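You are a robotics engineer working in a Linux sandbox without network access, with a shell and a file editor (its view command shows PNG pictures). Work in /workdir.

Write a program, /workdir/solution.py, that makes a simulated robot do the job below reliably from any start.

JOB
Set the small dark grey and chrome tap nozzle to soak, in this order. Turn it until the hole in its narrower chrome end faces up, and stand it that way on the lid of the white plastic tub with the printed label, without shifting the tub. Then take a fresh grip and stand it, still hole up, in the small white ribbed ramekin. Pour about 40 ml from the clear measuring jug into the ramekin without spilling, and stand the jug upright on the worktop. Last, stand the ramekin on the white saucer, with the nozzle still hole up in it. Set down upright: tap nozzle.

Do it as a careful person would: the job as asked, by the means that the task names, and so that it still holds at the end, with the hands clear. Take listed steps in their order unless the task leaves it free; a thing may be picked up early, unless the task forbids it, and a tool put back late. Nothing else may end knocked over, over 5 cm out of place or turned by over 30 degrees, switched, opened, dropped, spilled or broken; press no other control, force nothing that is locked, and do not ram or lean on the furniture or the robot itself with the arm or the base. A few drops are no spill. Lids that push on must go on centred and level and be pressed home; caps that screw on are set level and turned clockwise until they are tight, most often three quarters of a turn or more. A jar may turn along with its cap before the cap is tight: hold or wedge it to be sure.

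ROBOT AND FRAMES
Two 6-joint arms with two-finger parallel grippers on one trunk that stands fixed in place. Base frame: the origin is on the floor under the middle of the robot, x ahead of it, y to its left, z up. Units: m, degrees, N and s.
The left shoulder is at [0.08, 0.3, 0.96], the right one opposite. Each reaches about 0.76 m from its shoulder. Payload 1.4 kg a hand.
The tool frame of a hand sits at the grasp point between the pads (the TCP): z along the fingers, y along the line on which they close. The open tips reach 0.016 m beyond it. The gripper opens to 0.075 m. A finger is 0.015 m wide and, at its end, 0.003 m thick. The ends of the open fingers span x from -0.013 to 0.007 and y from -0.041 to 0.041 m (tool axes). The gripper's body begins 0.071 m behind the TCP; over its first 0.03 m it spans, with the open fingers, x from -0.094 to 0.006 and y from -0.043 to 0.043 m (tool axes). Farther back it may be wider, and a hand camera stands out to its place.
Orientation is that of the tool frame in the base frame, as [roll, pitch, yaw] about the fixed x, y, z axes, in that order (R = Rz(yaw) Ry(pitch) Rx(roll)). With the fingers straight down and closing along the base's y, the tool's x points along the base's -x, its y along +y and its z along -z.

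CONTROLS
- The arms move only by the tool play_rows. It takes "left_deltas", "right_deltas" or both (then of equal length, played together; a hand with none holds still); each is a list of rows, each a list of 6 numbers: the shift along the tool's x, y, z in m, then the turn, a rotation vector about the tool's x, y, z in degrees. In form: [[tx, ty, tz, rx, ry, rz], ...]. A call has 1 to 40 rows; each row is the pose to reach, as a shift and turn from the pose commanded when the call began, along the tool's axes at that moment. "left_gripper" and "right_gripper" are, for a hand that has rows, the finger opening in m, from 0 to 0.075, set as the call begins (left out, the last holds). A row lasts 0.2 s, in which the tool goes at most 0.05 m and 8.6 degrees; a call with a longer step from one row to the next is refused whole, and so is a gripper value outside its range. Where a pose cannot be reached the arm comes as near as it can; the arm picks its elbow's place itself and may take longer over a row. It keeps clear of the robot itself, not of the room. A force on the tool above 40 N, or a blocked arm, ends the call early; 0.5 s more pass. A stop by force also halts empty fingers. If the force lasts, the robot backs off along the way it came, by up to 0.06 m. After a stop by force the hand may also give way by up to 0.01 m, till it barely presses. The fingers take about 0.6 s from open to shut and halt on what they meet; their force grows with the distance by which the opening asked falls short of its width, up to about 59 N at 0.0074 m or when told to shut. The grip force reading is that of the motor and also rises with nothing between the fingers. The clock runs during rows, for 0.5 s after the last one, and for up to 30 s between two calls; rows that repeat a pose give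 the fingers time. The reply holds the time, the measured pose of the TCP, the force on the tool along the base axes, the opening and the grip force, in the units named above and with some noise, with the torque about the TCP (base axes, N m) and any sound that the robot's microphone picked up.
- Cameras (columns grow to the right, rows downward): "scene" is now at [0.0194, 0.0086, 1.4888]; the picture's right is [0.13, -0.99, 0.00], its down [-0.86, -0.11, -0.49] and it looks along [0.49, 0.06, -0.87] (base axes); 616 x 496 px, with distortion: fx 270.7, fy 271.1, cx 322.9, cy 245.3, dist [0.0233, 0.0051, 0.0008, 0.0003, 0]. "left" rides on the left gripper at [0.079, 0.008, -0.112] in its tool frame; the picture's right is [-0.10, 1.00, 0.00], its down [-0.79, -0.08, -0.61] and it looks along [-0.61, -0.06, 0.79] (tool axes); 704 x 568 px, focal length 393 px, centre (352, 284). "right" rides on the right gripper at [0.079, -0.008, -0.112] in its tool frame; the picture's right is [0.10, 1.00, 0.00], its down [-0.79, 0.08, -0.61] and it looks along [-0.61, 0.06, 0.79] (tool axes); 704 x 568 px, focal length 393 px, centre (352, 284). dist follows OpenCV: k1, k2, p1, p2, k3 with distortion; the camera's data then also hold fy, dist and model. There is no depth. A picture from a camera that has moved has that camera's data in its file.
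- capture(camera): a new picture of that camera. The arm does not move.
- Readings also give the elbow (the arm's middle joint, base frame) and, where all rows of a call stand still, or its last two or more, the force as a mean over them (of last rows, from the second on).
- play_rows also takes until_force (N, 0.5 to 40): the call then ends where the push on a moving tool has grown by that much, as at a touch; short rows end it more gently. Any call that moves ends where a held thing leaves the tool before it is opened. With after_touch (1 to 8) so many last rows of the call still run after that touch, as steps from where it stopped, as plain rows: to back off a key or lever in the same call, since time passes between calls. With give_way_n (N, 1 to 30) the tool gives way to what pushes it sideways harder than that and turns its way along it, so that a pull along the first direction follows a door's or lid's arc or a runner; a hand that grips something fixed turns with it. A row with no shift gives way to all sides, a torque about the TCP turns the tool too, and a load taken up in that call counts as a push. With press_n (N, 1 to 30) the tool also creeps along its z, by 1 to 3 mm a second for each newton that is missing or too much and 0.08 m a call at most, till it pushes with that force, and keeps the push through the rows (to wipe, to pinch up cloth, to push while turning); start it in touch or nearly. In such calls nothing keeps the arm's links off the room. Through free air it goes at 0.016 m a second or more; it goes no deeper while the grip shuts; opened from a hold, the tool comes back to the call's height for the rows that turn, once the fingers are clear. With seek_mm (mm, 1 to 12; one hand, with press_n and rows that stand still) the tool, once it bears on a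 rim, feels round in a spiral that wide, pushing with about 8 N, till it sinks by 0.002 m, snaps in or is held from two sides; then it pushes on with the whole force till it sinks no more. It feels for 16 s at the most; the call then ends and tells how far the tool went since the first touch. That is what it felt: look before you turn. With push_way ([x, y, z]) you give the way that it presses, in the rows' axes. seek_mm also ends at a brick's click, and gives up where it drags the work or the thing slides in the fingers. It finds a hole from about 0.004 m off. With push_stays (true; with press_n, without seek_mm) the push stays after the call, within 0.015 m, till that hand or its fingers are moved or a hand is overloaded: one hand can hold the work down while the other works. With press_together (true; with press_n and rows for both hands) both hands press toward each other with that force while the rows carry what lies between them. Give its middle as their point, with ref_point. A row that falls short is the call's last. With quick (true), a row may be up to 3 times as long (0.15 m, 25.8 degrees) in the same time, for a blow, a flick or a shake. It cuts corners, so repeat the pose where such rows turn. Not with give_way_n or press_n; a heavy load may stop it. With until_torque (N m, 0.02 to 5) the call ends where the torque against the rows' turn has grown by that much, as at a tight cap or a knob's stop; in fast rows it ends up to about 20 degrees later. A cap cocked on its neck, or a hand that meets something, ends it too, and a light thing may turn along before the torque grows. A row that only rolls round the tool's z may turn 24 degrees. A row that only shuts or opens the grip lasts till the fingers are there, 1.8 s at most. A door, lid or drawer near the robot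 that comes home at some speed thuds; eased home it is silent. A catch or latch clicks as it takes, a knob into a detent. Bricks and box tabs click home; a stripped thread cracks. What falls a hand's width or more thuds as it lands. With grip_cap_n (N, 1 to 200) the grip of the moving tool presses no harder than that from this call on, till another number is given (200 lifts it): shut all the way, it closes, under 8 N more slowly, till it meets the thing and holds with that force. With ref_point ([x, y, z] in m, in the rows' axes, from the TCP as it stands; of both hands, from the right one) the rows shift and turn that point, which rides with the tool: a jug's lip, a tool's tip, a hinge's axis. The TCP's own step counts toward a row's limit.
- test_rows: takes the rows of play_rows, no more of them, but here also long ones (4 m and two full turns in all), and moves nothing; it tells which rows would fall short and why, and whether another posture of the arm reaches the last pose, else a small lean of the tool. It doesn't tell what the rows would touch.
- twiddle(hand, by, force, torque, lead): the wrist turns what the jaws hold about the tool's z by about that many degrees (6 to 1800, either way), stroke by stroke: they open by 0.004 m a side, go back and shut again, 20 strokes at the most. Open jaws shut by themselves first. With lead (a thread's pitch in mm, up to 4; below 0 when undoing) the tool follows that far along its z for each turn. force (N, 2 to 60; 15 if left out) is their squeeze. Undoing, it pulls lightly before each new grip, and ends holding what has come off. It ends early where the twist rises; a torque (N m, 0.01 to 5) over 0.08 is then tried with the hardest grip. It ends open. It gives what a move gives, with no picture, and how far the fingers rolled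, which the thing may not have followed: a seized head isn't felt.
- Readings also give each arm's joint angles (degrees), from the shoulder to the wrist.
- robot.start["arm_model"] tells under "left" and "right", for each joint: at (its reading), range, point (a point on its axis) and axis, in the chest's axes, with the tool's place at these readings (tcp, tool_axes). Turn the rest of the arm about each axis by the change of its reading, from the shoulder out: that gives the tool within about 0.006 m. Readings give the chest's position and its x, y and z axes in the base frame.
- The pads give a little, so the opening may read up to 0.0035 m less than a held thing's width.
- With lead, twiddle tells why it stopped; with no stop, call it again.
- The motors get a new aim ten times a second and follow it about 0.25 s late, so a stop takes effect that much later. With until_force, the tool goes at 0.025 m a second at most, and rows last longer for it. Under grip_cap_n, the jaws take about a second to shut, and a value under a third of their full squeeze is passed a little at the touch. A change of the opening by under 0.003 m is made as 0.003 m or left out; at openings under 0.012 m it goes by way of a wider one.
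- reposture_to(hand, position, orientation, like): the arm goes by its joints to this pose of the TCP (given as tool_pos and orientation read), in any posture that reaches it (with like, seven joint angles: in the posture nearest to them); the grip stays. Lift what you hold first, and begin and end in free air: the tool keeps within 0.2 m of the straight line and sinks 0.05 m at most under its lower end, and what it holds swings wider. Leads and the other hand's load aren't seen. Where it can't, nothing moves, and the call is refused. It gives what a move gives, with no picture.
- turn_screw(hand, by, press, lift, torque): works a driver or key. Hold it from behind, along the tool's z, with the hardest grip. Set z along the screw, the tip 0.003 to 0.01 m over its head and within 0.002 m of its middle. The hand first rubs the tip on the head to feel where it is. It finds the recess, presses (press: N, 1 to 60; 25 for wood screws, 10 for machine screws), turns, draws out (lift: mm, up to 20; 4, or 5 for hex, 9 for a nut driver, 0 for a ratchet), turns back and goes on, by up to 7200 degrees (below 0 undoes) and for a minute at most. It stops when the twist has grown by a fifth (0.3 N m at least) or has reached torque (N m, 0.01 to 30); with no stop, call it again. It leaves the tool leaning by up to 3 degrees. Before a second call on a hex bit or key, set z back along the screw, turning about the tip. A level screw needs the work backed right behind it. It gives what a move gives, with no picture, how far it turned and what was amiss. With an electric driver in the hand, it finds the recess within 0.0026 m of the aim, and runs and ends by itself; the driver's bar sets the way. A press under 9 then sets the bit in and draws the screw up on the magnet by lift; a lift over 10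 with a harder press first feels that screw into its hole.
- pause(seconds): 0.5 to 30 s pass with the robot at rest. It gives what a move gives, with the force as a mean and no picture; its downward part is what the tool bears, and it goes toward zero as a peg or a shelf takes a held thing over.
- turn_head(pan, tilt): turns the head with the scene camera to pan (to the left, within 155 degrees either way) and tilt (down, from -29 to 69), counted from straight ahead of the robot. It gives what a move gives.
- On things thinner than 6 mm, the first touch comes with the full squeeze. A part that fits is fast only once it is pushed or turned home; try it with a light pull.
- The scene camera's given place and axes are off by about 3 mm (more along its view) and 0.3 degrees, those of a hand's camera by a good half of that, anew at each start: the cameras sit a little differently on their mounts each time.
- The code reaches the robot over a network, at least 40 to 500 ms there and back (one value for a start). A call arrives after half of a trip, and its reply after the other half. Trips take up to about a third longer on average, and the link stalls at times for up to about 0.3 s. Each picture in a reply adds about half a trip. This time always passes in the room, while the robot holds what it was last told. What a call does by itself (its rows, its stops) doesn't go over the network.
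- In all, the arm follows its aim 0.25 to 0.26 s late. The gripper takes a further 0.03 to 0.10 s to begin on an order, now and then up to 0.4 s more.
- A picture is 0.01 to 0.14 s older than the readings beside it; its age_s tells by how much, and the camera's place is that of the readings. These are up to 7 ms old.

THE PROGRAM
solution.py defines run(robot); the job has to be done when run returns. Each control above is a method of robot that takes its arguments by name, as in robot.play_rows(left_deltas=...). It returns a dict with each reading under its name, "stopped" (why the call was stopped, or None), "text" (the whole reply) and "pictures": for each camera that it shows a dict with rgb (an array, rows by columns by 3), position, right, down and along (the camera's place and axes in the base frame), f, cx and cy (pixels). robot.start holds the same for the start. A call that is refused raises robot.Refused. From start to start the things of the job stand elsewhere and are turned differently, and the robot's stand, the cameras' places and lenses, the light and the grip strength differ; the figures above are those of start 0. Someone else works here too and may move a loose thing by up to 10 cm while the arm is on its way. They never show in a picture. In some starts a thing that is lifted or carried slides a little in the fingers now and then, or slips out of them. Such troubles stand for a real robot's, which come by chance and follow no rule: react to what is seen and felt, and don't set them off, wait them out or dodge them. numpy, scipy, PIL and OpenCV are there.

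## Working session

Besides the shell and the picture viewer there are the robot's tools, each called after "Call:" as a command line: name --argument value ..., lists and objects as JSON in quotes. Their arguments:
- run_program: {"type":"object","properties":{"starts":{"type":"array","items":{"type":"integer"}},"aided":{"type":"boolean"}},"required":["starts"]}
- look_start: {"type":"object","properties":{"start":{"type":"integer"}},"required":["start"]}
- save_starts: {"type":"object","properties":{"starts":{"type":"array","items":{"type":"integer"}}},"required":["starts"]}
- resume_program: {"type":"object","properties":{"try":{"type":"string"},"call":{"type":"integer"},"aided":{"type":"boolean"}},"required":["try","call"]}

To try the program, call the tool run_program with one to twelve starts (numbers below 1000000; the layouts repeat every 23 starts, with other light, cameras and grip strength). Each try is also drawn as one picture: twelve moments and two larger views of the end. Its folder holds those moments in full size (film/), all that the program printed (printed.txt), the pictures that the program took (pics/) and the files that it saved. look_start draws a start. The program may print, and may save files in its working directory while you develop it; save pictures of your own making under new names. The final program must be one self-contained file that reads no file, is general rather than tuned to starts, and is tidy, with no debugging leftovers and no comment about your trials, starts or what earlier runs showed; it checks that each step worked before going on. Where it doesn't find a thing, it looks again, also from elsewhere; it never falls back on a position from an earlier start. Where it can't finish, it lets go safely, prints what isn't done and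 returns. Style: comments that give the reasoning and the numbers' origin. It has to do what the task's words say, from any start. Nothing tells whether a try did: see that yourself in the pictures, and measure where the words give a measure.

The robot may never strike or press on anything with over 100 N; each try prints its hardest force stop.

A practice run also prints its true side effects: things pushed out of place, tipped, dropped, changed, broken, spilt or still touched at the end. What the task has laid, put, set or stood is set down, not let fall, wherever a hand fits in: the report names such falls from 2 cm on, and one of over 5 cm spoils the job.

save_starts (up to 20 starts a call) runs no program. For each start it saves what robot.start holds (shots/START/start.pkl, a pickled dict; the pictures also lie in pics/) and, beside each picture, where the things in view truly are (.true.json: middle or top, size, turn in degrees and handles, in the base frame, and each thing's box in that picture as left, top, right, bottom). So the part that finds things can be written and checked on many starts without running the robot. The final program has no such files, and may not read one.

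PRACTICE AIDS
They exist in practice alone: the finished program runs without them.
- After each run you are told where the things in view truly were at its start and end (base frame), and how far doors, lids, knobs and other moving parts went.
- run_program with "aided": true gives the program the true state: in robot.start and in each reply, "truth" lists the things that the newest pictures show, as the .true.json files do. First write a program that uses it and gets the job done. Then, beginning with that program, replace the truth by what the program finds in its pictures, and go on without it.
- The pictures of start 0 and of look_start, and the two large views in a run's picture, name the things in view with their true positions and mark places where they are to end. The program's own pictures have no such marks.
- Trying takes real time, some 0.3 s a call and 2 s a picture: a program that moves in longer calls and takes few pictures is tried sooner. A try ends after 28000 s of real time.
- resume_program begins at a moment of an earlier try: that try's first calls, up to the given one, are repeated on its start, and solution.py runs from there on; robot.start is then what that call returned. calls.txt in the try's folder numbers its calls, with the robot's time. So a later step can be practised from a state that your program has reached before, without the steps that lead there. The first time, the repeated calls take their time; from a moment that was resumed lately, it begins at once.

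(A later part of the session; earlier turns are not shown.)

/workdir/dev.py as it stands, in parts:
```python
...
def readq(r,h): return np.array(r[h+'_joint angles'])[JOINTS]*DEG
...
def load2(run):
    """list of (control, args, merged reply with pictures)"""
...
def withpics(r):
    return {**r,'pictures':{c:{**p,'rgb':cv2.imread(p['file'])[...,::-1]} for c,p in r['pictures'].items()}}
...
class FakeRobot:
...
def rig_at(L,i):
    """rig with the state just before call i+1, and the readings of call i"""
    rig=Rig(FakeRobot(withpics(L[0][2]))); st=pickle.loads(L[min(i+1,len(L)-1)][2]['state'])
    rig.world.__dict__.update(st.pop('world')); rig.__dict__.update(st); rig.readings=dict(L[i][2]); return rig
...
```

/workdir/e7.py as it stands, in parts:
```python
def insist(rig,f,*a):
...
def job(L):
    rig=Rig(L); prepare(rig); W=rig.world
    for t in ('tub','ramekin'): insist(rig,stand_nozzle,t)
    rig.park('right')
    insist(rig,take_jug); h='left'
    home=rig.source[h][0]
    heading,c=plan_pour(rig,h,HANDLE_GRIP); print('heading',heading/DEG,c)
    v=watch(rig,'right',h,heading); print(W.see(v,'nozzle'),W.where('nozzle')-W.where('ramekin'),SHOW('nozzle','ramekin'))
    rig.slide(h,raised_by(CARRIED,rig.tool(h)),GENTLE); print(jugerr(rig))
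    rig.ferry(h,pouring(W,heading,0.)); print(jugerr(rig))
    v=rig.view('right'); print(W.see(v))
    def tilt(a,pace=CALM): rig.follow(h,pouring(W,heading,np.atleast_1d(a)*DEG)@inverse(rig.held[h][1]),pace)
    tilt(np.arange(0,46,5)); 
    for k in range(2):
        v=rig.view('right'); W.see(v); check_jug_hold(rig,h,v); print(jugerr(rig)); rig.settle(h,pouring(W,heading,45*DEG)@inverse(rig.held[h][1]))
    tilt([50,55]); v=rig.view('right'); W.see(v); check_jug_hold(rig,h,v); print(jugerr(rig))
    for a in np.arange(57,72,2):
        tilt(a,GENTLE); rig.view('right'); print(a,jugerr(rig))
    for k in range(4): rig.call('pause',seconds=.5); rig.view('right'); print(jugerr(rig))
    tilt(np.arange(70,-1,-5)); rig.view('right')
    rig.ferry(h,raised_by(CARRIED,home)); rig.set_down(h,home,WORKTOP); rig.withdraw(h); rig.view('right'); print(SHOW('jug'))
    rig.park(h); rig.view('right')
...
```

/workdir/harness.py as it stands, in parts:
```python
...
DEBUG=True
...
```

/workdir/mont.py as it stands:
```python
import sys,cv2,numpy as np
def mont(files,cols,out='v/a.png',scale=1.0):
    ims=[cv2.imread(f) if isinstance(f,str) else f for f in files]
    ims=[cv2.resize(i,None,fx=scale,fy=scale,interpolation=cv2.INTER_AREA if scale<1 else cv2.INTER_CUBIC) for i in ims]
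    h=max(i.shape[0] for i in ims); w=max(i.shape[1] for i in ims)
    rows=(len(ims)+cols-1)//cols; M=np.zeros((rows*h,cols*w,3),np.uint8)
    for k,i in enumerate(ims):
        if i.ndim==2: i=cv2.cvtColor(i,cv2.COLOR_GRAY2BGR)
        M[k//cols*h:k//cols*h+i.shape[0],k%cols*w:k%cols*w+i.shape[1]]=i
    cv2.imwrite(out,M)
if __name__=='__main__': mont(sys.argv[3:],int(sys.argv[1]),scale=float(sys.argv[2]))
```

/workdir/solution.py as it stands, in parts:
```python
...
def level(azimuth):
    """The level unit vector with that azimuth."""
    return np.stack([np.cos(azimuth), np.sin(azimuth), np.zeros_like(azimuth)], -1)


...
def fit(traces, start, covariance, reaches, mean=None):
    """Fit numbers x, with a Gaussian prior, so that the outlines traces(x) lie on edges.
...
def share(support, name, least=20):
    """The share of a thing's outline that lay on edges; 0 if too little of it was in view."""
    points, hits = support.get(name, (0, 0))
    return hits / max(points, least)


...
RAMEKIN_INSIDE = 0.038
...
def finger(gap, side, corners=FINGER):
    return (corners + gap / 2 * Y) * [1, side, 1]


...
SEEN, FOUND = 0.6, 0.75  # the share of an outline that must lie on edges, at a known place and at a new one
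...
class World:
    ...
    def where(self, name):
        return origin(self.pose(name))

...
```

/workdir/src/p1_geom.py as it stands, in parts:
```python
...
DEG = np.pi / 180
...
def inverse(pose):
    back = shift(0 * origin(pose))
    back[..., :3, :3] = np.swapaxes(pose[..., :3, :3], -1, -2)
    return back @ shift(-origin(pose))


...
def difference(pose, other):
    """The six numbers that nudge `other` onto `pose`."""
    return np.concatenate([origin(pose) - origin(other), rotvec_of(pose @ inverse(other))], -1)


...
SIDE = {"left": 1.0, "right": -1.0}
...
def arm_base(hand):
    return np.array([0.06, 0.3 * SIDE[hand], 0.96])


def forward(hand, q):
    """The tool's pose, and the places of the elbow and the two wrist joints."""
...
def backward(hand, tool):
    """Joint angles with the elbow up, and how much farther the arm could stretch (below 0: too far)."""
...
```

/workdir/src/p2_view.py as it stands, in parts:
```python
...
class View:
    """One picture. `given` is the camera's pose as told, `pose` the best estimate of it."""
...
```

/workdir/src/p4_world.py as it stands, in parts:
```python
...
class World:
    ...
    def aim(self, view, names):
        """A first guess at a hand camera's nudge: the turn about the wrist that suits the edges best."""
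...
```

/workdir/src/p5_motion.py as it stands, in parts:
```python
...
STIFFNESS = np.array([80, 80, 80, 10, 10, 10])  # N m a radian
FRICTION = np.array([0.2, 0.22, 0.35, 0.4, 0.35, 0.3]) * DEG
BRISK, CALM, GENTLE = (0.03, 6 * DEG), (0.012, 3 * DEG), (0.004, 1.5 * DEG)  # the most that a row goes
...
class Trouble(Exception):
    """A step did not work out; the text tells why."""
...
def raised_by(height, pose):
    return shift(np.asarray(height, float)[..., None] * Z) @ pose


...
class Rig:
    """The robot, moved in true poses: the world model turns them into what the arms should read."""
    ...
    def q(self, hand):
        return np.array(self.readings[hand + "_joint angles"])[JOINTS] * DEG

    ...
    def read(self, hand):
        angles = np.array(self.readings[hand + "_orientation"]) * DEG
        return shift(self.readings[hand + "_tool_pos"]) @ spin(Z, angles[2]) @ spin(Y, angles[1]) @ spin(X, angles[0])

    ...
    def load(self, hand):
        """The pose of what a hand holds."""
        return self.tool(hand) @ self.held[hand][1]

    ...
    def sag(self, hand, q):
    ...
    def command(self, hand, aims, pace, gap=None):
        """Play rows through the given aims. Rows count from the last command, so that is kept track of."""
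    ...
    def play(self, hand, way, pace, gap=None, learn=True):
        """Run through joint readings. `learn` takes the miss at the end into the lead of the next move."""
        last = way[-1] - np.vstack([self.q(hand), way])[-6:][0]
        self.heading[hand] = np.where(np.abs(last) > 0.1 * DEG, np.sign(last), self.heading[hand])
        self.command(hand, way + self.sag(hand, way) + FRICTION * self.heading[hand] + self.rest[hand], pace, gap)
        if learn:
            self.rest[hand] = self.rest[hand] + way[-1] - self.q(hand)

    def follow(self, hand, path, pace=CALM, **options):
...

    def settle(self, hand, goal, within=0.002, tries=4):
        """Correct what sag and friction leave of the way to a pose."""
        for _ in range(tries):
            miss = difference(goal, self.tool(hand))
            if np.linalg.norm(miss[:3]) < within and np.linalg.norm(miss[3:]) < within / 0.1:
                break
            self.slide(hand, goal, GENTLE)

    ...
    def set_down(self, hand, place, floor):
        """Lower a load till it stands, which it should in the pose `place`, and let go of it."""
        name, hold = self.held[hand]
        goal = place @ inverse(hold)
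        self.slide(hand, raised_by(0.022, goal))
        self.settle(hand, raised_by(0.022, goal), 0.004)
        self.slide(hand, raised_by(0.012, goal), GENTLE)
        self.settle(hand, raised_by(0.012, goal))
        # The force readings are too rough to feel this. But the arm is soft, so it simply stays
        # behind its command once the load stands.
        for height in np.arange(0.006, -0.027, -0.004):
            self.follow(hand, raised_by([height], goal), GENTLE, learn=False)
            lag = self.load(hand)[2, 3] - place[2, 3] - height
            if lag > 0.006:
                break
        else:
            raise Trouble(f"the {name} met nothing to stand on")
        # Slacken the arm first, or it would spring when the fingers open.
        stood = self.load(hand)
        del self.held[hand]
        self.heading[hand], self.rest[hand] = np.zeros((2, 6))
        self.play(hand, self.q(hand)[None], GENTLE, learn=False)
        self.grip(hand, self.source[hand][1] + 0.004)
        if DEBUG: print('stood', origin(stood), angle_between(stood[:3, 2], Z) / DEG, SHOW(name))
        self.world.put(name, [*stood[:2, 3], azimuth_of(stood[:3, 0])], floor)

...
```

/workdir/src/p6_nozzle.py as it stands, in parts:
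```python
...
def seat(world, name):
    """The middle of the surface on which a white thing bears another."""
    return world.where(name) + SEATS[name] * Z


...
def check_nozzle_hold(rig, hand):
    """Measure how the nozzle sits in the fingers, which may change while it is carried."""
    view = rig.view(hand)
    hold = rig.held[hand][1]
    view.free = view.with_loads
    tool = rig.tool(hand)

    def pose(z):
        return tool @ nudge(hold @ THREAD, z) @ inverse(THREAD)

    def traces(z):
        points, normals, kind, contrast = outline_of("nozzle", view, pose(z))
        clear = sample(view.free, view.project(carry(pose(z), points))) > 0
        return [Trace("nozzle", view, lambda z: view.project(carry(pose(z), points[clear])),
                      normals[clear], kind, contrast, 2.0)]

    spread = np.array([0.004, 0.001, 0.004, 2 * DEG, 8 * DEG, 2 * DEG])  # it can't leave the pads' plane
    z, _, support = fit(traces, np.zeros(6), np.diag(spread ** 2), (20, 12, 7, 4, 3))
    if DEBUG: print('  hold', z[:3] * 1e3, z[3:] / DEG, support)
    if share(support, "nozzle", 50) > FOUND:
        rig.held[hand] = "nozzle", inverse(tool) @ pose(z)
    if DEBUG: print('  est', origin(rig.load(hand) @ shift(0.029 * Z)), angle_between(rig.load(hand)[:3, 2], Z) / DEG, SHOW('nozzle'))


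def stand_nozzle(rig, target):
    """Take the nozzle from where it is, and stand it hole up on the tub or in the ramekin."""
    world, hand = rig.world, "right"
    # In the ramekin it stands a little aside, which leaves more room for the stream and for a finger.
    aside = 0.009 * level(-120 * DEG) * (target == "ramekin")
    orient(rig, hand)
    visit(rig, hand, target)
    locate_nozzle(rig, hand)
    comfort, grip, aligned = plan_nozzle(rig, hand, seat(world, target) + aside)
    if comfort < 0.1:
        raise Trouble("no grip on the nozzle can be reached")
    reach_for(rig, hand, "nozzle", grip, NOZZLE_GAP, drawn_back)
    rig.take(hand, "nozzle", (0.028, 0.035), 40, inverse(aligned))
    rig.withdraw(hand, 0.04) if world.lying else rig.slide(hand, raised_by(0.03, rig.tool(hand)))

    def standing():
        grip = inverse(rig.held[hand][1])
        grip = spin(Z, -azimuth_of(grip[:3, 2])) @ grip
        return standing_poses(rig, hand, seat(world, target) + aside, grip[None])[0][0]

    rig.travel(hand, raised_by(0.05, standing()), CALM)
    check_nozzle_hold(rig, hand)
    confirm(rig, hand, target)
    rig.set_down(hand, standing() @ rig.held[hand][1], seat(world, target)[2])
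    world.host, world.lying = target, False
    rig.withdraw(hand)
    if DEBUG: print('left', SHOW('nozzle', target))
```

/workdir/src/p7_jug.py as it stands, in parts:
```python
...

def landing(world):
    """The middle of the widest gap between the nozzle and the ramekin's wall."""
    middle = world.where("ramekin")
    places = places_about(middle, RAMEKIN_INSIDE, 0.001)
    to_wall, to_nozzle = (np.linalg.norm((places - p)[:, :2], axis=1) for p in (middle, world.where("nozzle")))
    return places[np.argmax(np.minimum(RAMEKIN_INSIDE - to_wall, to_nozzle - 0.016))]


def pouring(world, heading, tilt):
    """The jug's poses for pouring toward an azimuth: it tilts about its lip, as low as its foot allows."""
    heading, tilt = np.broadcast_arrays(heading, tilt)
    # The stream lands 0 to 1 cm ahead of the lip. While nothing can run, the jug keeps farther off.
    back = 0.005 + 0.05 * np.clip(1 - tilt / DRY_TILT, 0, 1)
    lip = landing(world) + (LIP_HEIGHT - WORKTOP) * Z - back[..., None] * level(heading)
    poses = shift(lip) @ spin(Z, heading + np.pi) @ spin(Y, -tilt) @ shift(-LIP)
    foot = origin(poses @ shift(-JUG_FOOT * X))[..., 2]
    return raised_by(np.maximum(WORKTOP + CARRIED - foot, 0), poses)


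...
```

View /workdir/v/a.png

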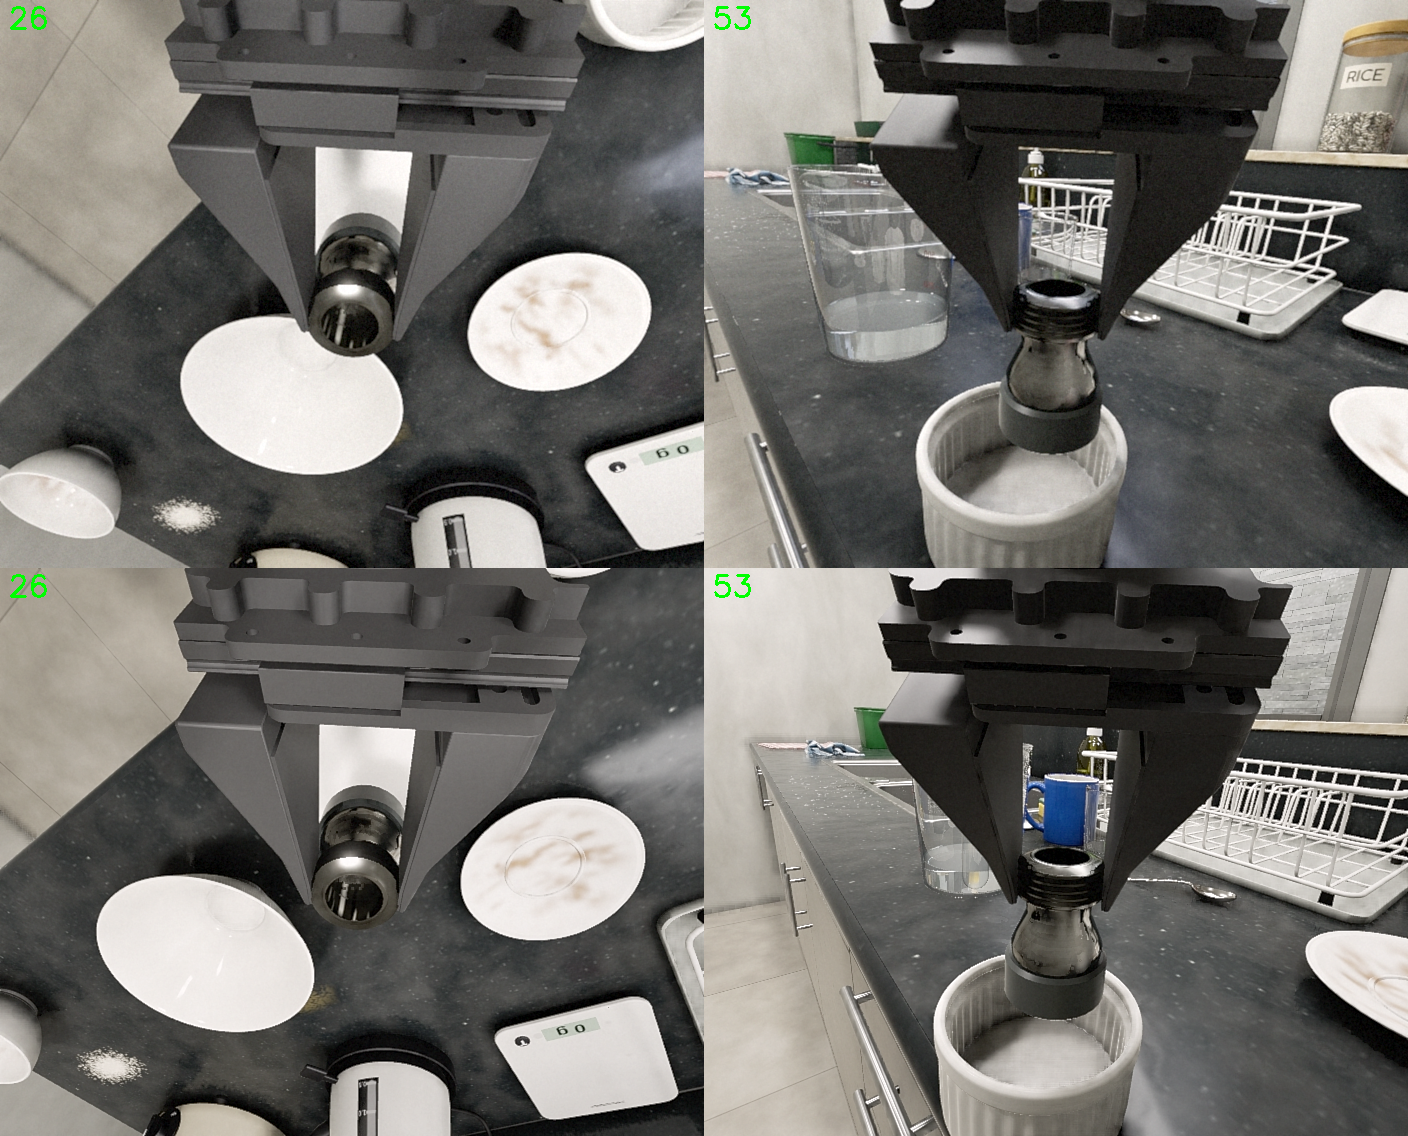

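```bash
cd /workdir; cat > t30.py <<'E'
from dev import *
np.set_printoptions(precision=2,suppress=True,floatmode='fixed',sign=' ')
run,a,b=sys.argv[1],int(sys.argv[2]),int(sys.argv[3]); h=sys.argv[4] if len(sys.argv)>4 else 'right'
L,_=load2(run); last=None
for i in range(a,b):
    if L[i][0]!='play_rows' or h+'_deltas' not in L[i][1]: continue
    rig=rig_at(L,i); q=rig.q(h); q0=readq(L[i-1][2],h)
    print(i,'dq',(q-q0)/DEG,'lead',(rig.aim[h]-q-rig.sag(h,q))/DEG,'rest',rig.rest[h]/DEG)
E
python3 t30.py 011_start6 28 63; echo;  python3 t30.py 011_start0 43 66
```

```text
29 dq [ 0.50  1.60  4.30 -5.60  0.70 -0.50] lead [ 0.23  0.58  0.32 -0.71  0.67 -0.08] rest [ 0.03  0.36 -0.03 -0.31  0.32  0.22]
30 dq [-0.30  0.50  1.10 -2.80 -0.10 -0.20] lead [-0.05  0.74  0.25 -0.05 -0.30 -0.00] rest [ 0.15  0.52 -0.10  0.34  0.05  0.30]
31 dq [ 0.30  1.10  1.00 -1.30 -0.10 -0.50] lead [ 0.18  0.28 -0.11  0.71 -0.47  0.59] rest [ 0.15  0.52 -0.10  0.34  0.05  0.30]
32 dq [-0.20  0.00  0.10 -0.20  0.00  0.60] lead [-0.02  0.17  0.26  0.13 -0.47  0.60] rest [ 0.15  0.52 -0.10  0.34  0.05  0.30]
33 dq [ 0.10  0.00  0.60 -0.90  0.80  0.00] lead [-0.11  0.95  0.11  0.25 -1.27  0.61] rest [ 0.15  0.52 -0.10  0.34  0.05  0.30]
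34 dq [ 0.00  0.10  0.10 -0.30  0.20 -0.10] lead [-0.11  1.07  0.36 -0.23 -0.96  0.73] rest [ 0.00  0.00  0.00  0.00  0.00  0.00]
35 dq [-0.10 -0.10  0.10 -0.10  0.20  0.10] lead [ 0.10  0.10 -0.10  0.10 -0.20 -0.10] rest [ 0.00  0.00  0.00  0.00  0.00  0.00]
36 dq [ 0.00  0.10  0.00  0.10  0.00  0.00] lead [ 0.10  0.00 -0.10  0.00 -0.20 -0.10] rest [ 0.00  0.00  0.00  0.00  0.00  0.00]
37 dq [  7.00   4.60 -10.50  24.80  -1.40  20.10] lead [ 0.20  0.38 -0.38  0.31 -0.31  0.33] rest [ 0.00  0.00  0.00  0.00  0.00  0.00]
38 dq [-11.40   0.40 -30.40 -15.60 -69.30  69.60] lead [-0.12  0.55 -0.11 -0.06 -0.07  0.21] rest [-0.32  0.33  0.24 -0.46  0.28 -0.09]
40 dq [-19.80 -23.50  18.00  11.30  -0.20   0.60] lead [ 0.03 -0.61  0.33  0.30 -0.05  0.20] rest [ 0.23 -0.39 -0.02 -0.10  0.30 -0.10]
42 dq [ -0.60  -7.60  16.70 -24.00   2.50   1.80] lead [-0.11 -0.68  0.48 -0.50  0.06  0.31] rest [ 0.09 -0.46  0.13 -0.10 -0.29  0.01]
44 dq [-0.20  0.70  2.00 -3.90 -1.40 -1.20] lead [-0.24  0.63  0.21 -0.55 -0.33 -0.40] rest [-0.04  0.41 -0.14 -0.15  0.02 -0.10]
45 dq [-0.20  0.90  0.00 -0.40  0.70 -0.40] lead [-0.18  0.59 -0.76 -0.19 -0.03 -0.10] rest [ 0.02  0.37 -0.41  0.21 -0.38  0.20]
46 dq [-0.10  0.30 -0.70  0.80 -0.70  0.50] lead [-0.02  0.25 -0.32  0.17 -0.42  0.29] rest [ 0.18  0.03  0.03 -0.23 -0.07 -0.01]
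47 dq [ 0.00  2.70  2.00 -5.50  0.40 -0.20] lead [ 0.05  0.70  0.41 -0.68  0.14 -0.38] rest [ 0.25  0.48  0.06 -0.28 -0.21 -0.08]
48 dq [ 0.00  0.50  0.50 -0.60 -0.10 -0.30] lead [ 0.13  0.65 -0.05 -0.12  0.10 -0.16] rest [ 0.33  0.43 -0.40  0.28 -0.25  0.14]
49 dq [ 0.10  0.10 -0.40  0.60  0.00  0.30] lead [ 0.11  0.50 -0.81  0.63  0.05  0.37] rest [ 0.31  0.28 -0.46  0.23 -0.30  0.07]
50 dq [-0.10  0.10 -0.50  0.50 -0.20  0.10] lead [ 0.21  0.55 -0.18  0.46  0.24  0.28] rest [ 0.31  0.28 -0.46  0.23 -0.30  0.07]
51 dq [-0.10  0.40 -7.40  6.90  0.00  0.00] lead [ 0.16  0.61 -0.84  0.67  0.03  0.33] rest [ 0.00  0.00  0.00  0.00  0.00  0.00]
52 dq [ 18.80  22.60 -16.80  -6.40  -0.50  -1.30] lead [ 0.15  0.81 -0.52  0.11 -0.04 -0.00] rest [ 0.35  0.59 -0.17 -0.29 -0.39 -0.30]
55 dq [ -1.30  -4.00  17.80 -18.70 -10.20 -11.20] lead [-0.16 -0.83  0.25 -0.54 -0.34 -0.22] rest [ 0.04 -0.61 -0.10 -0.13  0.01  0.09]
56 dq [-0.30 -1.00  0.30  0.30  0.60  0.40] lead [-0.16 -1.03  0.02  0.13  0.16  0.38] rest [ 0.04 -0.81 -0.33 -0.26 -0.19  0.08]
57 dq [ 0.00  0.00  1.30 -2.50 -0.50  0.00] lead [-0.15 -0.32  0.11 -0.37 -0.23  0.38] rest [ 0.05 -0.55 -0.24  0.02  0.12  0.08]
58 dq [-0.10  0.10  0.40  0.20  0.50  0.20] lead [-0.03 -0.16 -0.20  0.50  0.28  0.18] rest [ 0.17 -0.38 -0.55  0.10 -0.07 -0.12]
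59 dq [ 0.30  0.00  0.30 -1.00 -0.30 -0.40] lead [ 0.19  0.33  0.12 -0.46 -0.30 -0.21] rest [ 0.17 -0.38 -0.55  0.10 -0.07 -0.12]
60 dq [-0.20  0.00  0.40 -0.90  0.10  0.20] lead [-0.01  0.37  0.17 -0.80  0.27  0.19] rest [ 0.00  0.00  0.00  0.00  0.00  0.00]
61 dq [ 0.00  0.00  0.10  0.30  0.00  0.00] lead [ 0.00  0.00 -0.10 -0.30  0.00  0.00] rest [ 0.00  0.00  0.00  0.00  0.00  0.00]
62 dq [ 0.00  0.00  0.20 -0.30  0.00  0.00] lead [ 0.00  0.00 -0.30  0.00  0.00  0.00] rest [ 0.00  0.00  0.00  0.00  0.00  0.00]

44 dq [ 0.50  0.40  1.60 -3.60  1.10  0.80] lead [ 0.13  0.59  0.09 -0.07  0.32  0.28] rest [-0.07  0.37 -0.26  0.33 -0.03 -0.02]
45 dq [ 0.10  0.90 -0.60  0.80 -0.20  0.20] lead [-0.09  0.66 -0.40  0.23 -0.55  0.02] rest [-0.29  0.44 -0.05 -0.17 -0.20 -0.28]
46 dq [-0.40  0.70  0.00 -0.20 -0.40 -0.40] lead [-0.31  0.04  0.50 -0.87 -0.32 -0.44] rest [-0.11 -0.18  0.15 -0.47  0.03 -0.14]
47 dq [ 0.40  2.40  1.10 -4.80  0.70  0.20] lead [ 0.13  0.49  0.51 -0.75  0.05  0.31] rest [-0.07  0.27  0.16 -0.35 -0.30  0.01]
48 dq [ 0.20  0.30  0.20 -0.50 -0.70  0.20] lead [-0.04  0.64  0.32 -0.13 -0.27  0.26] rest [-0.24  0.42 -0.03  0.27  0.08 -0.04]
49 dq [-0.40  0.20 -0.20  1.00  0.80  0.20] lead [-0.20  0.59 -0.38  0.28  0.00  0.02] rest [-0.00  0.37 -0.03 -0.12 -0.35 -0.28]
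50 dq [-0.20  0.20 -0.40  0.30 -0.40  0.00] lead [-0.00  0.55  0.15  0.28  0.41  0.02] rest [-0.00  0.37 -0.03 -0.12 -0.35 -0.28]
51 dq [-0.10  1.20 -8.50  7.60  0.00 -0.10] lead [-0.13  0.41 -0.19 -0.03 -0.01  0.09] rest [ 0.00  0.00  0.00  0.00  0.00  0.00]
52 dq [ 20.50   8.70   1.40 -11.10   2.40   3.20] lead [ 0.01  0.42  0.08 -0.32 -0.01  0.15] rest [ 0.21  0.20  0.43 -0.72 -0.36 -0.15]
55 dq [ 0.70  0.00  7.00 -7.50 -0.60  0.10] lead [ 0.08  0.74  0.19 -0.44 -0.36  0.13] rest [-0.12  0.52 -0.16 -0.05 -0.01 -0.17]
56 dq [-0.30  0.50 -0.80  0.90  0.50  0.00] lead [-0.35  0.56 -0.29  0.12  0.18  0.12] rest [-0.15  0.34  0.06 -0.28 -0.17 -0.18]
57 dq [-0.10  0.30  1.50 -2.00  0.10  0.00] lead [-0.27  0.35  0.98 -1.03 -0.07  0.11] rest [-0.07  0.13  0.63 -0.63 -0.42 -0.19]
58 dq [ 0.00 -0.10  1.30 -1.00 -0.80  0.10] lead [-0.19 -0.20  0.25 -0.39 -0.22  0.01] rest [ 0.01  0.02 -0.10  0.01  0.13 -0.29]
59 dq [ 0.10  0.00 -0.70  0.80  1.00 -0.10] lead [-0.21 -0.30 -0.47  0.25  0.03  0.01] rest [-0.01 -0.08 -0.12 -0.15 -0.32 -0.30]
60 dq [ 0.00  0.00  0.80 -1.50 -0.50  0.00] lead [-0.22  0.24  0.45 -0.46 -0.62  0.01] rest [-0.01 -0.08 -0.12 -0.15 -0.32 -0.30]
61 dq [-0.10  0.10  0.50 -0.60 -0.30  0.00] lead [-0.12  0.29  0.63 -0.69 -0.31  0.01] rest [-0.01 -0.08 -0.12 -0.15 -0.32 -0.30]
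62 dq [ 0.00  0.00  0.50 -0.80  0.20  0.00] lead [-0.11  0.46  0.79 -0.71  0.19  0.01] rest [-0.01 -0.08 -0.12 -0.15 -0.32 -0.30]
63 dq [ 0.20  0.10  0.70 -1.00  0.00  0.00] lead [ 0.09  0.36  0.60 -0.85  0.19  0.02] rest [ 0.00  0.00  0.00  0.00  0.00  0.00]
64 dq [ 0.00  0.00  0.00  0.00  0.00  0.00] lead [ 0.00  0.00  0.00  0.00  0.00  0.00] rest [ 0.00  0.00  0.00  0.00  0.00  0.00]
65 dq [ 0.00  0.00 -0.10  0.00  0.00  0.00] lead [ 0.00  0.00  0.10  0.00  0.00  0.00] rest [ 0.00  0.00  0.00  0.00  0.00  0.00]
```

```bash
cd /workdir; cat > t31.py <<'E'
from dev import *
import os
rows=[]
for run in sorted(os.listdir('runs')):
    if run<'008' or run.startswith('009') or not os.path.exists(f'runs/{run}/log.pkl'): continue
    L,_=load2(run); rig=Rig(FakeRobot(withpics(L[0][2])))
    for i in range(1,len(L)-1):
        kw=L[i][1]
        for h in SIDE:
            if L[i][0]!='play_rows' or h+'_deltas' not in kw or 'grip_cap_n' in kw or L[i+1][2].get('state') is None or L[i][2].get('stopped'): continue
            if len(kw[h+'_deltas'])==40: continue
            st=pickle.loads(L[i+1][2]['state']); st.pop('world'); rig.__dict__.update(st); q=readq(L[i][2],h); q0=readq(L[i-1][2],h)
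            rows.append((run,h,q,q-q0,rig.heading[h].copy(),rig.aim[h]-q-rig.sag(h,q),len(kw[h+'_deltas']),h in rig.held))
print(len(rows))
q=np.array([r[2] for r in rows]); dq=np.array([r[3] for r in rows]); hd=np.array([r[4] for r in rows]); ld=np.array([r[5] for r in rows])/DEG
T,J=forward('right',q); b=arm_base('right'); ext=np.linalg.norm((J[:,2]-b)[:,:2],axis=1); fore=np.linalg.norm((J[:,2]-J[:,0])[:,:2],axis=1)
for j in range(6):
    ok=(abs(dq[:,j])>.25*DEG)&(np.sign(dq[:,j])==hd[:,j])
    for lo,hi in ((0,.25),(.25,.33),(.33,.4),(.4,.6)):
        m=ok&(ext>lo)&(ext<=hi); p,n=ld[m&(hd[:,j]>0),j],ld[m&(hd[:,j]<0),j]
        print(j,lo,len(p),len(n),'+ %.2f (%.2f)  - %.2f (%.2f)'%(np.median(p),p.std(),np.median(n),n.std()) if len(p) and len(n) else '')
runs=np.array([r[0] for r in rows])
for run in sorted(set(runs)):
    print(run,[round(float(np.median((ld[:,j]*hd[:,j])[(runs==run)&(abs(dq[:,j])>.25*DEG)&(np.sign(dq[:,j])==hd[:,j])])),2) for j in range(6)])
E
python3 t31.py
```

```text
237
0 0 4 14 + 0.05 (0.10)  - -0.10 (0.14)
0 0.25 7 2 + 0.11 (0.13)  - -0.20 (0.07)
0 0.33 10 3 + 0.14 (0.09)  - -0.11 (0.08)
0 0.4 28 32 + 0.17 (0.15)  - -0.19 (0.08)
1 0 17 4 + 0.42 (0.33)  - -0.42 (0.22)
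1 0.25 8 3 + 0.42 (0.11)  - -0.40 (0.04)
1 0.33 24 5 + 0.61 (0.18)  - -0.68 (0.12)
1 0.4 63 11 + 0.76 (0.36)  - -0.68 (0.23)
2 0 6 14 + 0.32 (0.20)  - -0.55 (0.40)
2 0.25 4 3 + 0.20 (0.12)  - -0.18 (0.32)
2 0.33 16 9 + 0.40 (0.18)  - -0.58 (0.22)
2 0.4 39 36 + 0.37 (0.37)  - -0.46 (0.49)
3 0 15 7 + 0.30 (0.34)  - -1.00 (0.50)
3 0.25 3 7 + 0.29 (0.04)  - -0.48 (0.10)
3 0.33 7 18 + 0.30 (0.17)  - -0.33 (0.41)
3 0.4 41 41 + 0.36 (0.38)  - -0.40 (0.38)
4 0 3 8 + 0.19 (0.07)  - 0.05 (0.13)
4 0.25 7 2 + 0.13 (0.23)  - -0.20 (0.07)
4 0.33 8 3 + 0.14 (0.13)  - -0.01 (0.16)
4 0.4 26 23 + 0.17 (0.26)  - -0.14 (0.42)
5 0 3 3 + 0.12 (0.09)  - -0.21 (0.16)
5 0.25 7 2 + -0.07 (0.20)  - -0.18 (0.08)
5 0.33 10 7 + 0.29 (0.20)  - -0.27 (0.13)
5 0.4 40 18 + 0.21 (0.23)  - -0.29 (0.27)
008_start0 [0.1, 0.63, 0.47, 0.42, -0.03, 0.22]
008_start21 [0.11, 0.59, 0.42, 0.4, 0.16, 0.19]
010_start0 [0.17, 0.63, 0.51, 0.36, 0.11, 0.12]
010_start1 [0.24, 0.73, 0.35, 0.37, 0.18, 0.22]
011_start0 [0.13, 0.57, 0.53, 0.37, 0.09, 0.27]
011_start6 [0.16, 0.62, 0.33, 0.46, 0.18, 0.32]
```

```bash
cd /workdir; cat > t32.py <<'E'
from dev import *
np.set_printoptions(precision=2,suppress=True,floatmode='fixed',sign=' ')
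for run in ('011_start6','011_start0'):
    L,_=load2(run); rig=Rig(FakeRobot(withpics(L[0][2]))); D=[]
    for i in range(1,len(L)):
        rig.readings=dict(L[i][2]); h='right'
        if L[i][0]=='play_rows': D.append(difference(rig.read(h),forward(h,rig.q(h))[0]))
        elif L[i][0]=='capture' and h in L[i][2]['pictures']:
            p=withpics(L[i][2])['pictures'][h]; T=View(h,p).given@inverse(rig.world.mounts[h]); d=difference(T,rig.read(h))
            print(i,'pic-read',d[:3]*1e3,d[3:]/DEG,'dq',(backward(h,T)[0]-rig.q(h))/DEG,p.get('age_s'))
    D=np.array(D); print('read-fk',D[:,:3].mean(0)*1e3,D[:,:3].std(0)*1e3,D[:,3:].std(0)/DEG)
print(L[52][2].keys())
E
python3 t32.py
```

```text
8 pic-read [ 0.73 -0.18 -0.10] [-0.04 -0.10 -0.03] dq [ 0.10  0.01  0.04 -0.00 -0.04  0.11] 0.046
10 pic-read [-0.21  0.29 -0.10] [ 0.02  0.04  0.03] dq [ 0.10 -0.09  0.10 -0.06 -0.03  0.02] 0.032
12 pic-read [-0.25  0.33 -0.13] [ 0.06 -0.06 -0.02] dq [-0.03 -0.15  0.17 -0.05 -0.08  0.03] 0.037
14 pic-read [-0.13  0.11  0.07] [ 0.04 -0.01  0.03] dq [-0.02 -0.11  0.14 -0.09 -0.04 -0.02] 0.045
16 pic-read [-0.35 -0.39 -0.21] [ 0.05  0.04  0.07] dq [-0.08 -0.04  0.12 -0.01 -0.06 -0.09] 0.04
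26 pic-read [ 0.54 -0.98  0.75] [ 0.08 -0.07 -0.02] dq [-0.18 -0.32  0.38 -0.67 -0.01 -0.62] 0.038
27 pic-read [ 0.55 -0.98  0.75] [ 0.08 -0.07 -0.02] dq [-0.18 -0.33  0.39 -0.68 -0.01 -0.63] 0.036
39 pic-read [-0.62  0.06 -0.20] [ 0.07 -0.06  0.06] dq [ 0.06 -0.14  0.39 -0.18  0.03 -0.00] 0.033
41 pic-read [-0.41 -0.27 -0.15] [-0.01 -0.04  0.02] dq [-0.03 -0.13  0.24 -0.16 -0.02 -0.02] 0.016
43 pic-read [-0.18  0.05 -0.43] [ 0.07  0.03  0.06] dq [ 0.05 -0.09  0.18 -0.09 -0.02  0.06] 0.044
53 pic-read [-0.16  0.07 -0.33] [ 0.03  0.03  0.05] dq [ 0.01  0.05  0.11 -0.03 -0.04 -0.05] 0.03
54 pic-read [-0.16  0.07 -0.32] [ 0.03  0.03  0.05] dq [ 0.01  0.04  0.11 -0.04 -0.04 -0.05] 0.028
read-fk [-0.02  0.01  0.04] [ 0.22  0.23  0.33] [ 0.05  0.05  0.05]
8 pic-read [-0.44 -0.04  0.72] [-0.11 -0.02  0.05] dq [-0.08 -0.04 -0.14  0.07 -0.10 -0.06] 0.033
10 pic-read [ 0.19  0.35  0.40] [-0.06 -0.01 -0.00] dq [ 0.11  0.04 -0.11  0.08  0.07  0.03] 0.038
12 pic-read [-0.22  0.32  0.26] [-0.08  0.01 -0.00] dq [ 0.02  0.02 -0.11  0.06  0.07 -0.02] 0.055
14 pic-read [ 0.16  0.25  0.42] [-0.01 -0.05  0.07] dq [ 0.07  0.03 -0.02  0.07  0.03 -0.01] 0.032
16 pic-read [-0.35  0.44 -0.83] [-0.04  0.06  0.10] dq [ 0.02 -0.06  0.28 -0.20  0.03 -0.00] 0.051
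26 pic-read [ 0.27  0.23  0.42] [-0.05 -0.05 -0.06] dq [-0.04  0.14 -0.20  0.23  0.05  0.15] 0.027
27 pic-read [ 0.26  0.22  0.32] [-0.05 -0.05 -0.06] dq [-0.04  0.15 -0.19  0.22  0.05  0.16] 0.051
39 pic-read [ 0.20  0.23  0.10] [-0.07 -0.06  0.01] dq [-0.01  0.17 -0.32  0.18  0.08 -0.09] 0.044
41 pic-read [ 0.27  0.09  0.13] [-0.07  0.01  0.01] dq [ 0.02  0.08 -0.18  0.07 -0.01 -0.01] 0.054
43 pic-read [ 0.23  0.23  0.27] [-0.06  0.00 -0.00] dq [ 0.01  0.09 -0.15  0.12  0.05 -0.04] 0.041
53 pic-read [-0.17  0.18  0.16] [-0.05 -0.01  0.00] dq [ 0.07  0.05 -0.24  0.12  0.02 -0.05] 0.04
54 pic-read [-0.17  0.18  0.16] [-0.05 -0.01  0.00] dq [ 0.07  0.05 -0.24  0.12  0.02 -0.05] 0.051
read-fk [ 0.01  0.00  0.02] [ 0.21  0.27  0.30] [ 0.04  0.05  0.05]
dict_keys(['stopped', 'time', 'left_tool_pos', 'left_orientation', 'left_force', 'left_ft_torque', 'left_finger_gap', 'left_gripper_force', 'left_joint angles', 'left_elbow', 'right_tool_pos', 'right_orientation', 'right_force', 'right_ft_torque', 'right_finger_gap', 'right_gripper_force', 'right_joint angles', 'right_elbow', 'chest position', 'chest axes', 'head pan, tilt', 'truth', 'pictures', 'arm_model', "left joints allow a turn about the tool's z of", 'state', "right joints allow a turn about the tool's z of", 'taken', 'left_mean force', 'right_mean force'])
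```

```bash
cd /workdir; python3 - <<'E'
def sub(f,a,b,n=1):
    s=open(f).read(); assert a in s,(f,a); open(f,'w').write(s.replace(a,b,n))
f='src/p5_motion.py'
sub(f,"FRICTION = np.array([0.2, 0.22, 0.35, 0.4, 0.35, 0.3]) * DEG","FRICTION = np.array([0.16, 0.15, 0.42, 0.36, 0.14, 0.24]) * DEG\nFRICTION_BY_REACH = np.array([0, 1.2, 0, 0, 0, 0]) * DEG  # more for each metre that the wrist is out")
sub(f,'''        self.command(hand, way + self.sag(hand, way) + FRICTION * self.heading[hand] + self.rest[hand], pace, gap)
        if learn:
            self.rest[hand] = self.rest[hand] + way[-1] - self.q(hand)
''','''        reach = np.linalg.norm((forward(hand, way[-1])[1][2] - arm_base(hand))[:2])
        friction = (FRICTION + FRICTION_BY_REACH * reach) * self.heading[hand]
        self.command(hand, way + self.sag(hand, way) + friction + self.rest[hand], pace, gap)
        if learn:  # only a part of it, as friction scatters
            self.rest[hand] = self.rest[hand] + 0.6 * (way[-1] - self.q(hand))
''')
sub(f,"def settle(self, hand, goal, within=0.002, tries=4):","def settle(self, hand, goal, within=0.002, tries=3):")
sub(f,'''        self.settle(hand, raised_by(0.022, goal), 0.004)
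        self.slide(hand, raised_by(0.012, goal), GENTLE)
        self.settle(hand, raised_by(0.012, goal))
''','''        self.settle(hand, raised_by(0.022, goal), 0.004)
        self.slide(hand, raised_by(0.012, goal), GENTLE)
        self.settle(hand, raised_by(0.012, goal), 0.0025, 2)
''')
sub(f,'''        # behind its command once the load stands.
''','''        # behind its command once the load stands. Above the expected height it may only be sticking.
''')
sub(f,'''            lag = self.load(hand)[2, 3] - place[2, 3] - height
            if lag > 0.006:
                break
        else:
            raise Trouble(f"the {name} met nothing to stand on")
''','''            above = self.load(hand)[2, 3] - place[2, 3]
            if above - height > (0.006 if above < 0.005 else 0.013):
                break
        else:
            raise Trouble(f"the {name} met nothing to stand on")
        if above > 0.012:
            raise Trouble(f"something is in the {name}'s way")
''')
f='src/p6_nozzle.py'
sub(f,'''    # In the ramekin it stands a little aside, which leaves more room for the stream and for a finger.
    aside = 0.009 * level(-120 * DEG) * (target == "ramekin")
''','')
sub(f,"seat(world, target) + aside)","seat(world, target))"); sub(f,"seat(world, target) + aside,","seat(world, target),")
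sub(f,'''    spread = np.array([0.004, 0.001, 0.004, 2 * DEG, 8 * DEG, 2 * DEG])  # it can't leave the pads' plane
    z, _, support = fit(traces, np.zeros(6), np.diag(spread ** 2), (20, 12, 7, 4, 3))
    if DEBUG: print('  hold', z[:3] * 1e3, z[3:] / DEG, support)
    if share(support, "nozzle", 50) > FOUND:
        rig.held[hand] = "nozzle", inverse(tool) @ pose(z)
''','''    # It can't leave the pads' plane. Only if it isn't about where it was gripped is it sought farther.
    for slide, swing, reaches in ((0.0015, 1 * DEG, (8, 5, 3)), (0.004, 6 * DEG, (24, 14, 8, 4, 3))):
        spread = np.array([slide, 0.001, slide, DEG, swing, DEG])
        z, _, support = fit(traces, np.zeros(6), np.diag(spread ** 2), reaches)
        if DEBUG: print('  hold', z[:3] * 1e3, z[3:] / DEG, support)
        if share(support, "nozzle", 40) > (SEEN if swing < 2 * DEG else FOUND):
            rig.held[hand] = "nozzle", inverse(tool) @ pose(z)
            break
''')
f='src/p7_jug.py'
s=open(f).read(); a=s.index("def landing("); b=s.index("def pouring(")
s=s[:a]+'''def landing(world, heading):
    """Where the stream is to enter the ramekin: it runs along the gap beside the nozzle, where that is wider."""
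    middle, nozzle = world.where("ramekin"), world.where("nozzle")
    aside = level(heading + np.pi / 2)
    off = ((nozzle - middle) * aside).sum(-1, keepdims=True)
    return middle + aside * (off - np.where(off > -0.002, 1, -1) * (RAMEKIN_INSIDE + 0.014)) / 2


'''+s[b:]
s=s.replace("back = 0.005 + 0.05 *","back = 0.01 + 0.07 *").replace("lip = landing(world) +","lip = landing(world, heading) +")
open(f,'w').write(s)
sub('e7.py',"insist(rig,take_jug)","insist(rig,take_jug,'left')")
E
cat src/p*.py harness.py e7.py > solution.py; python3 -c "import solution"
```

```text
(no output)
```

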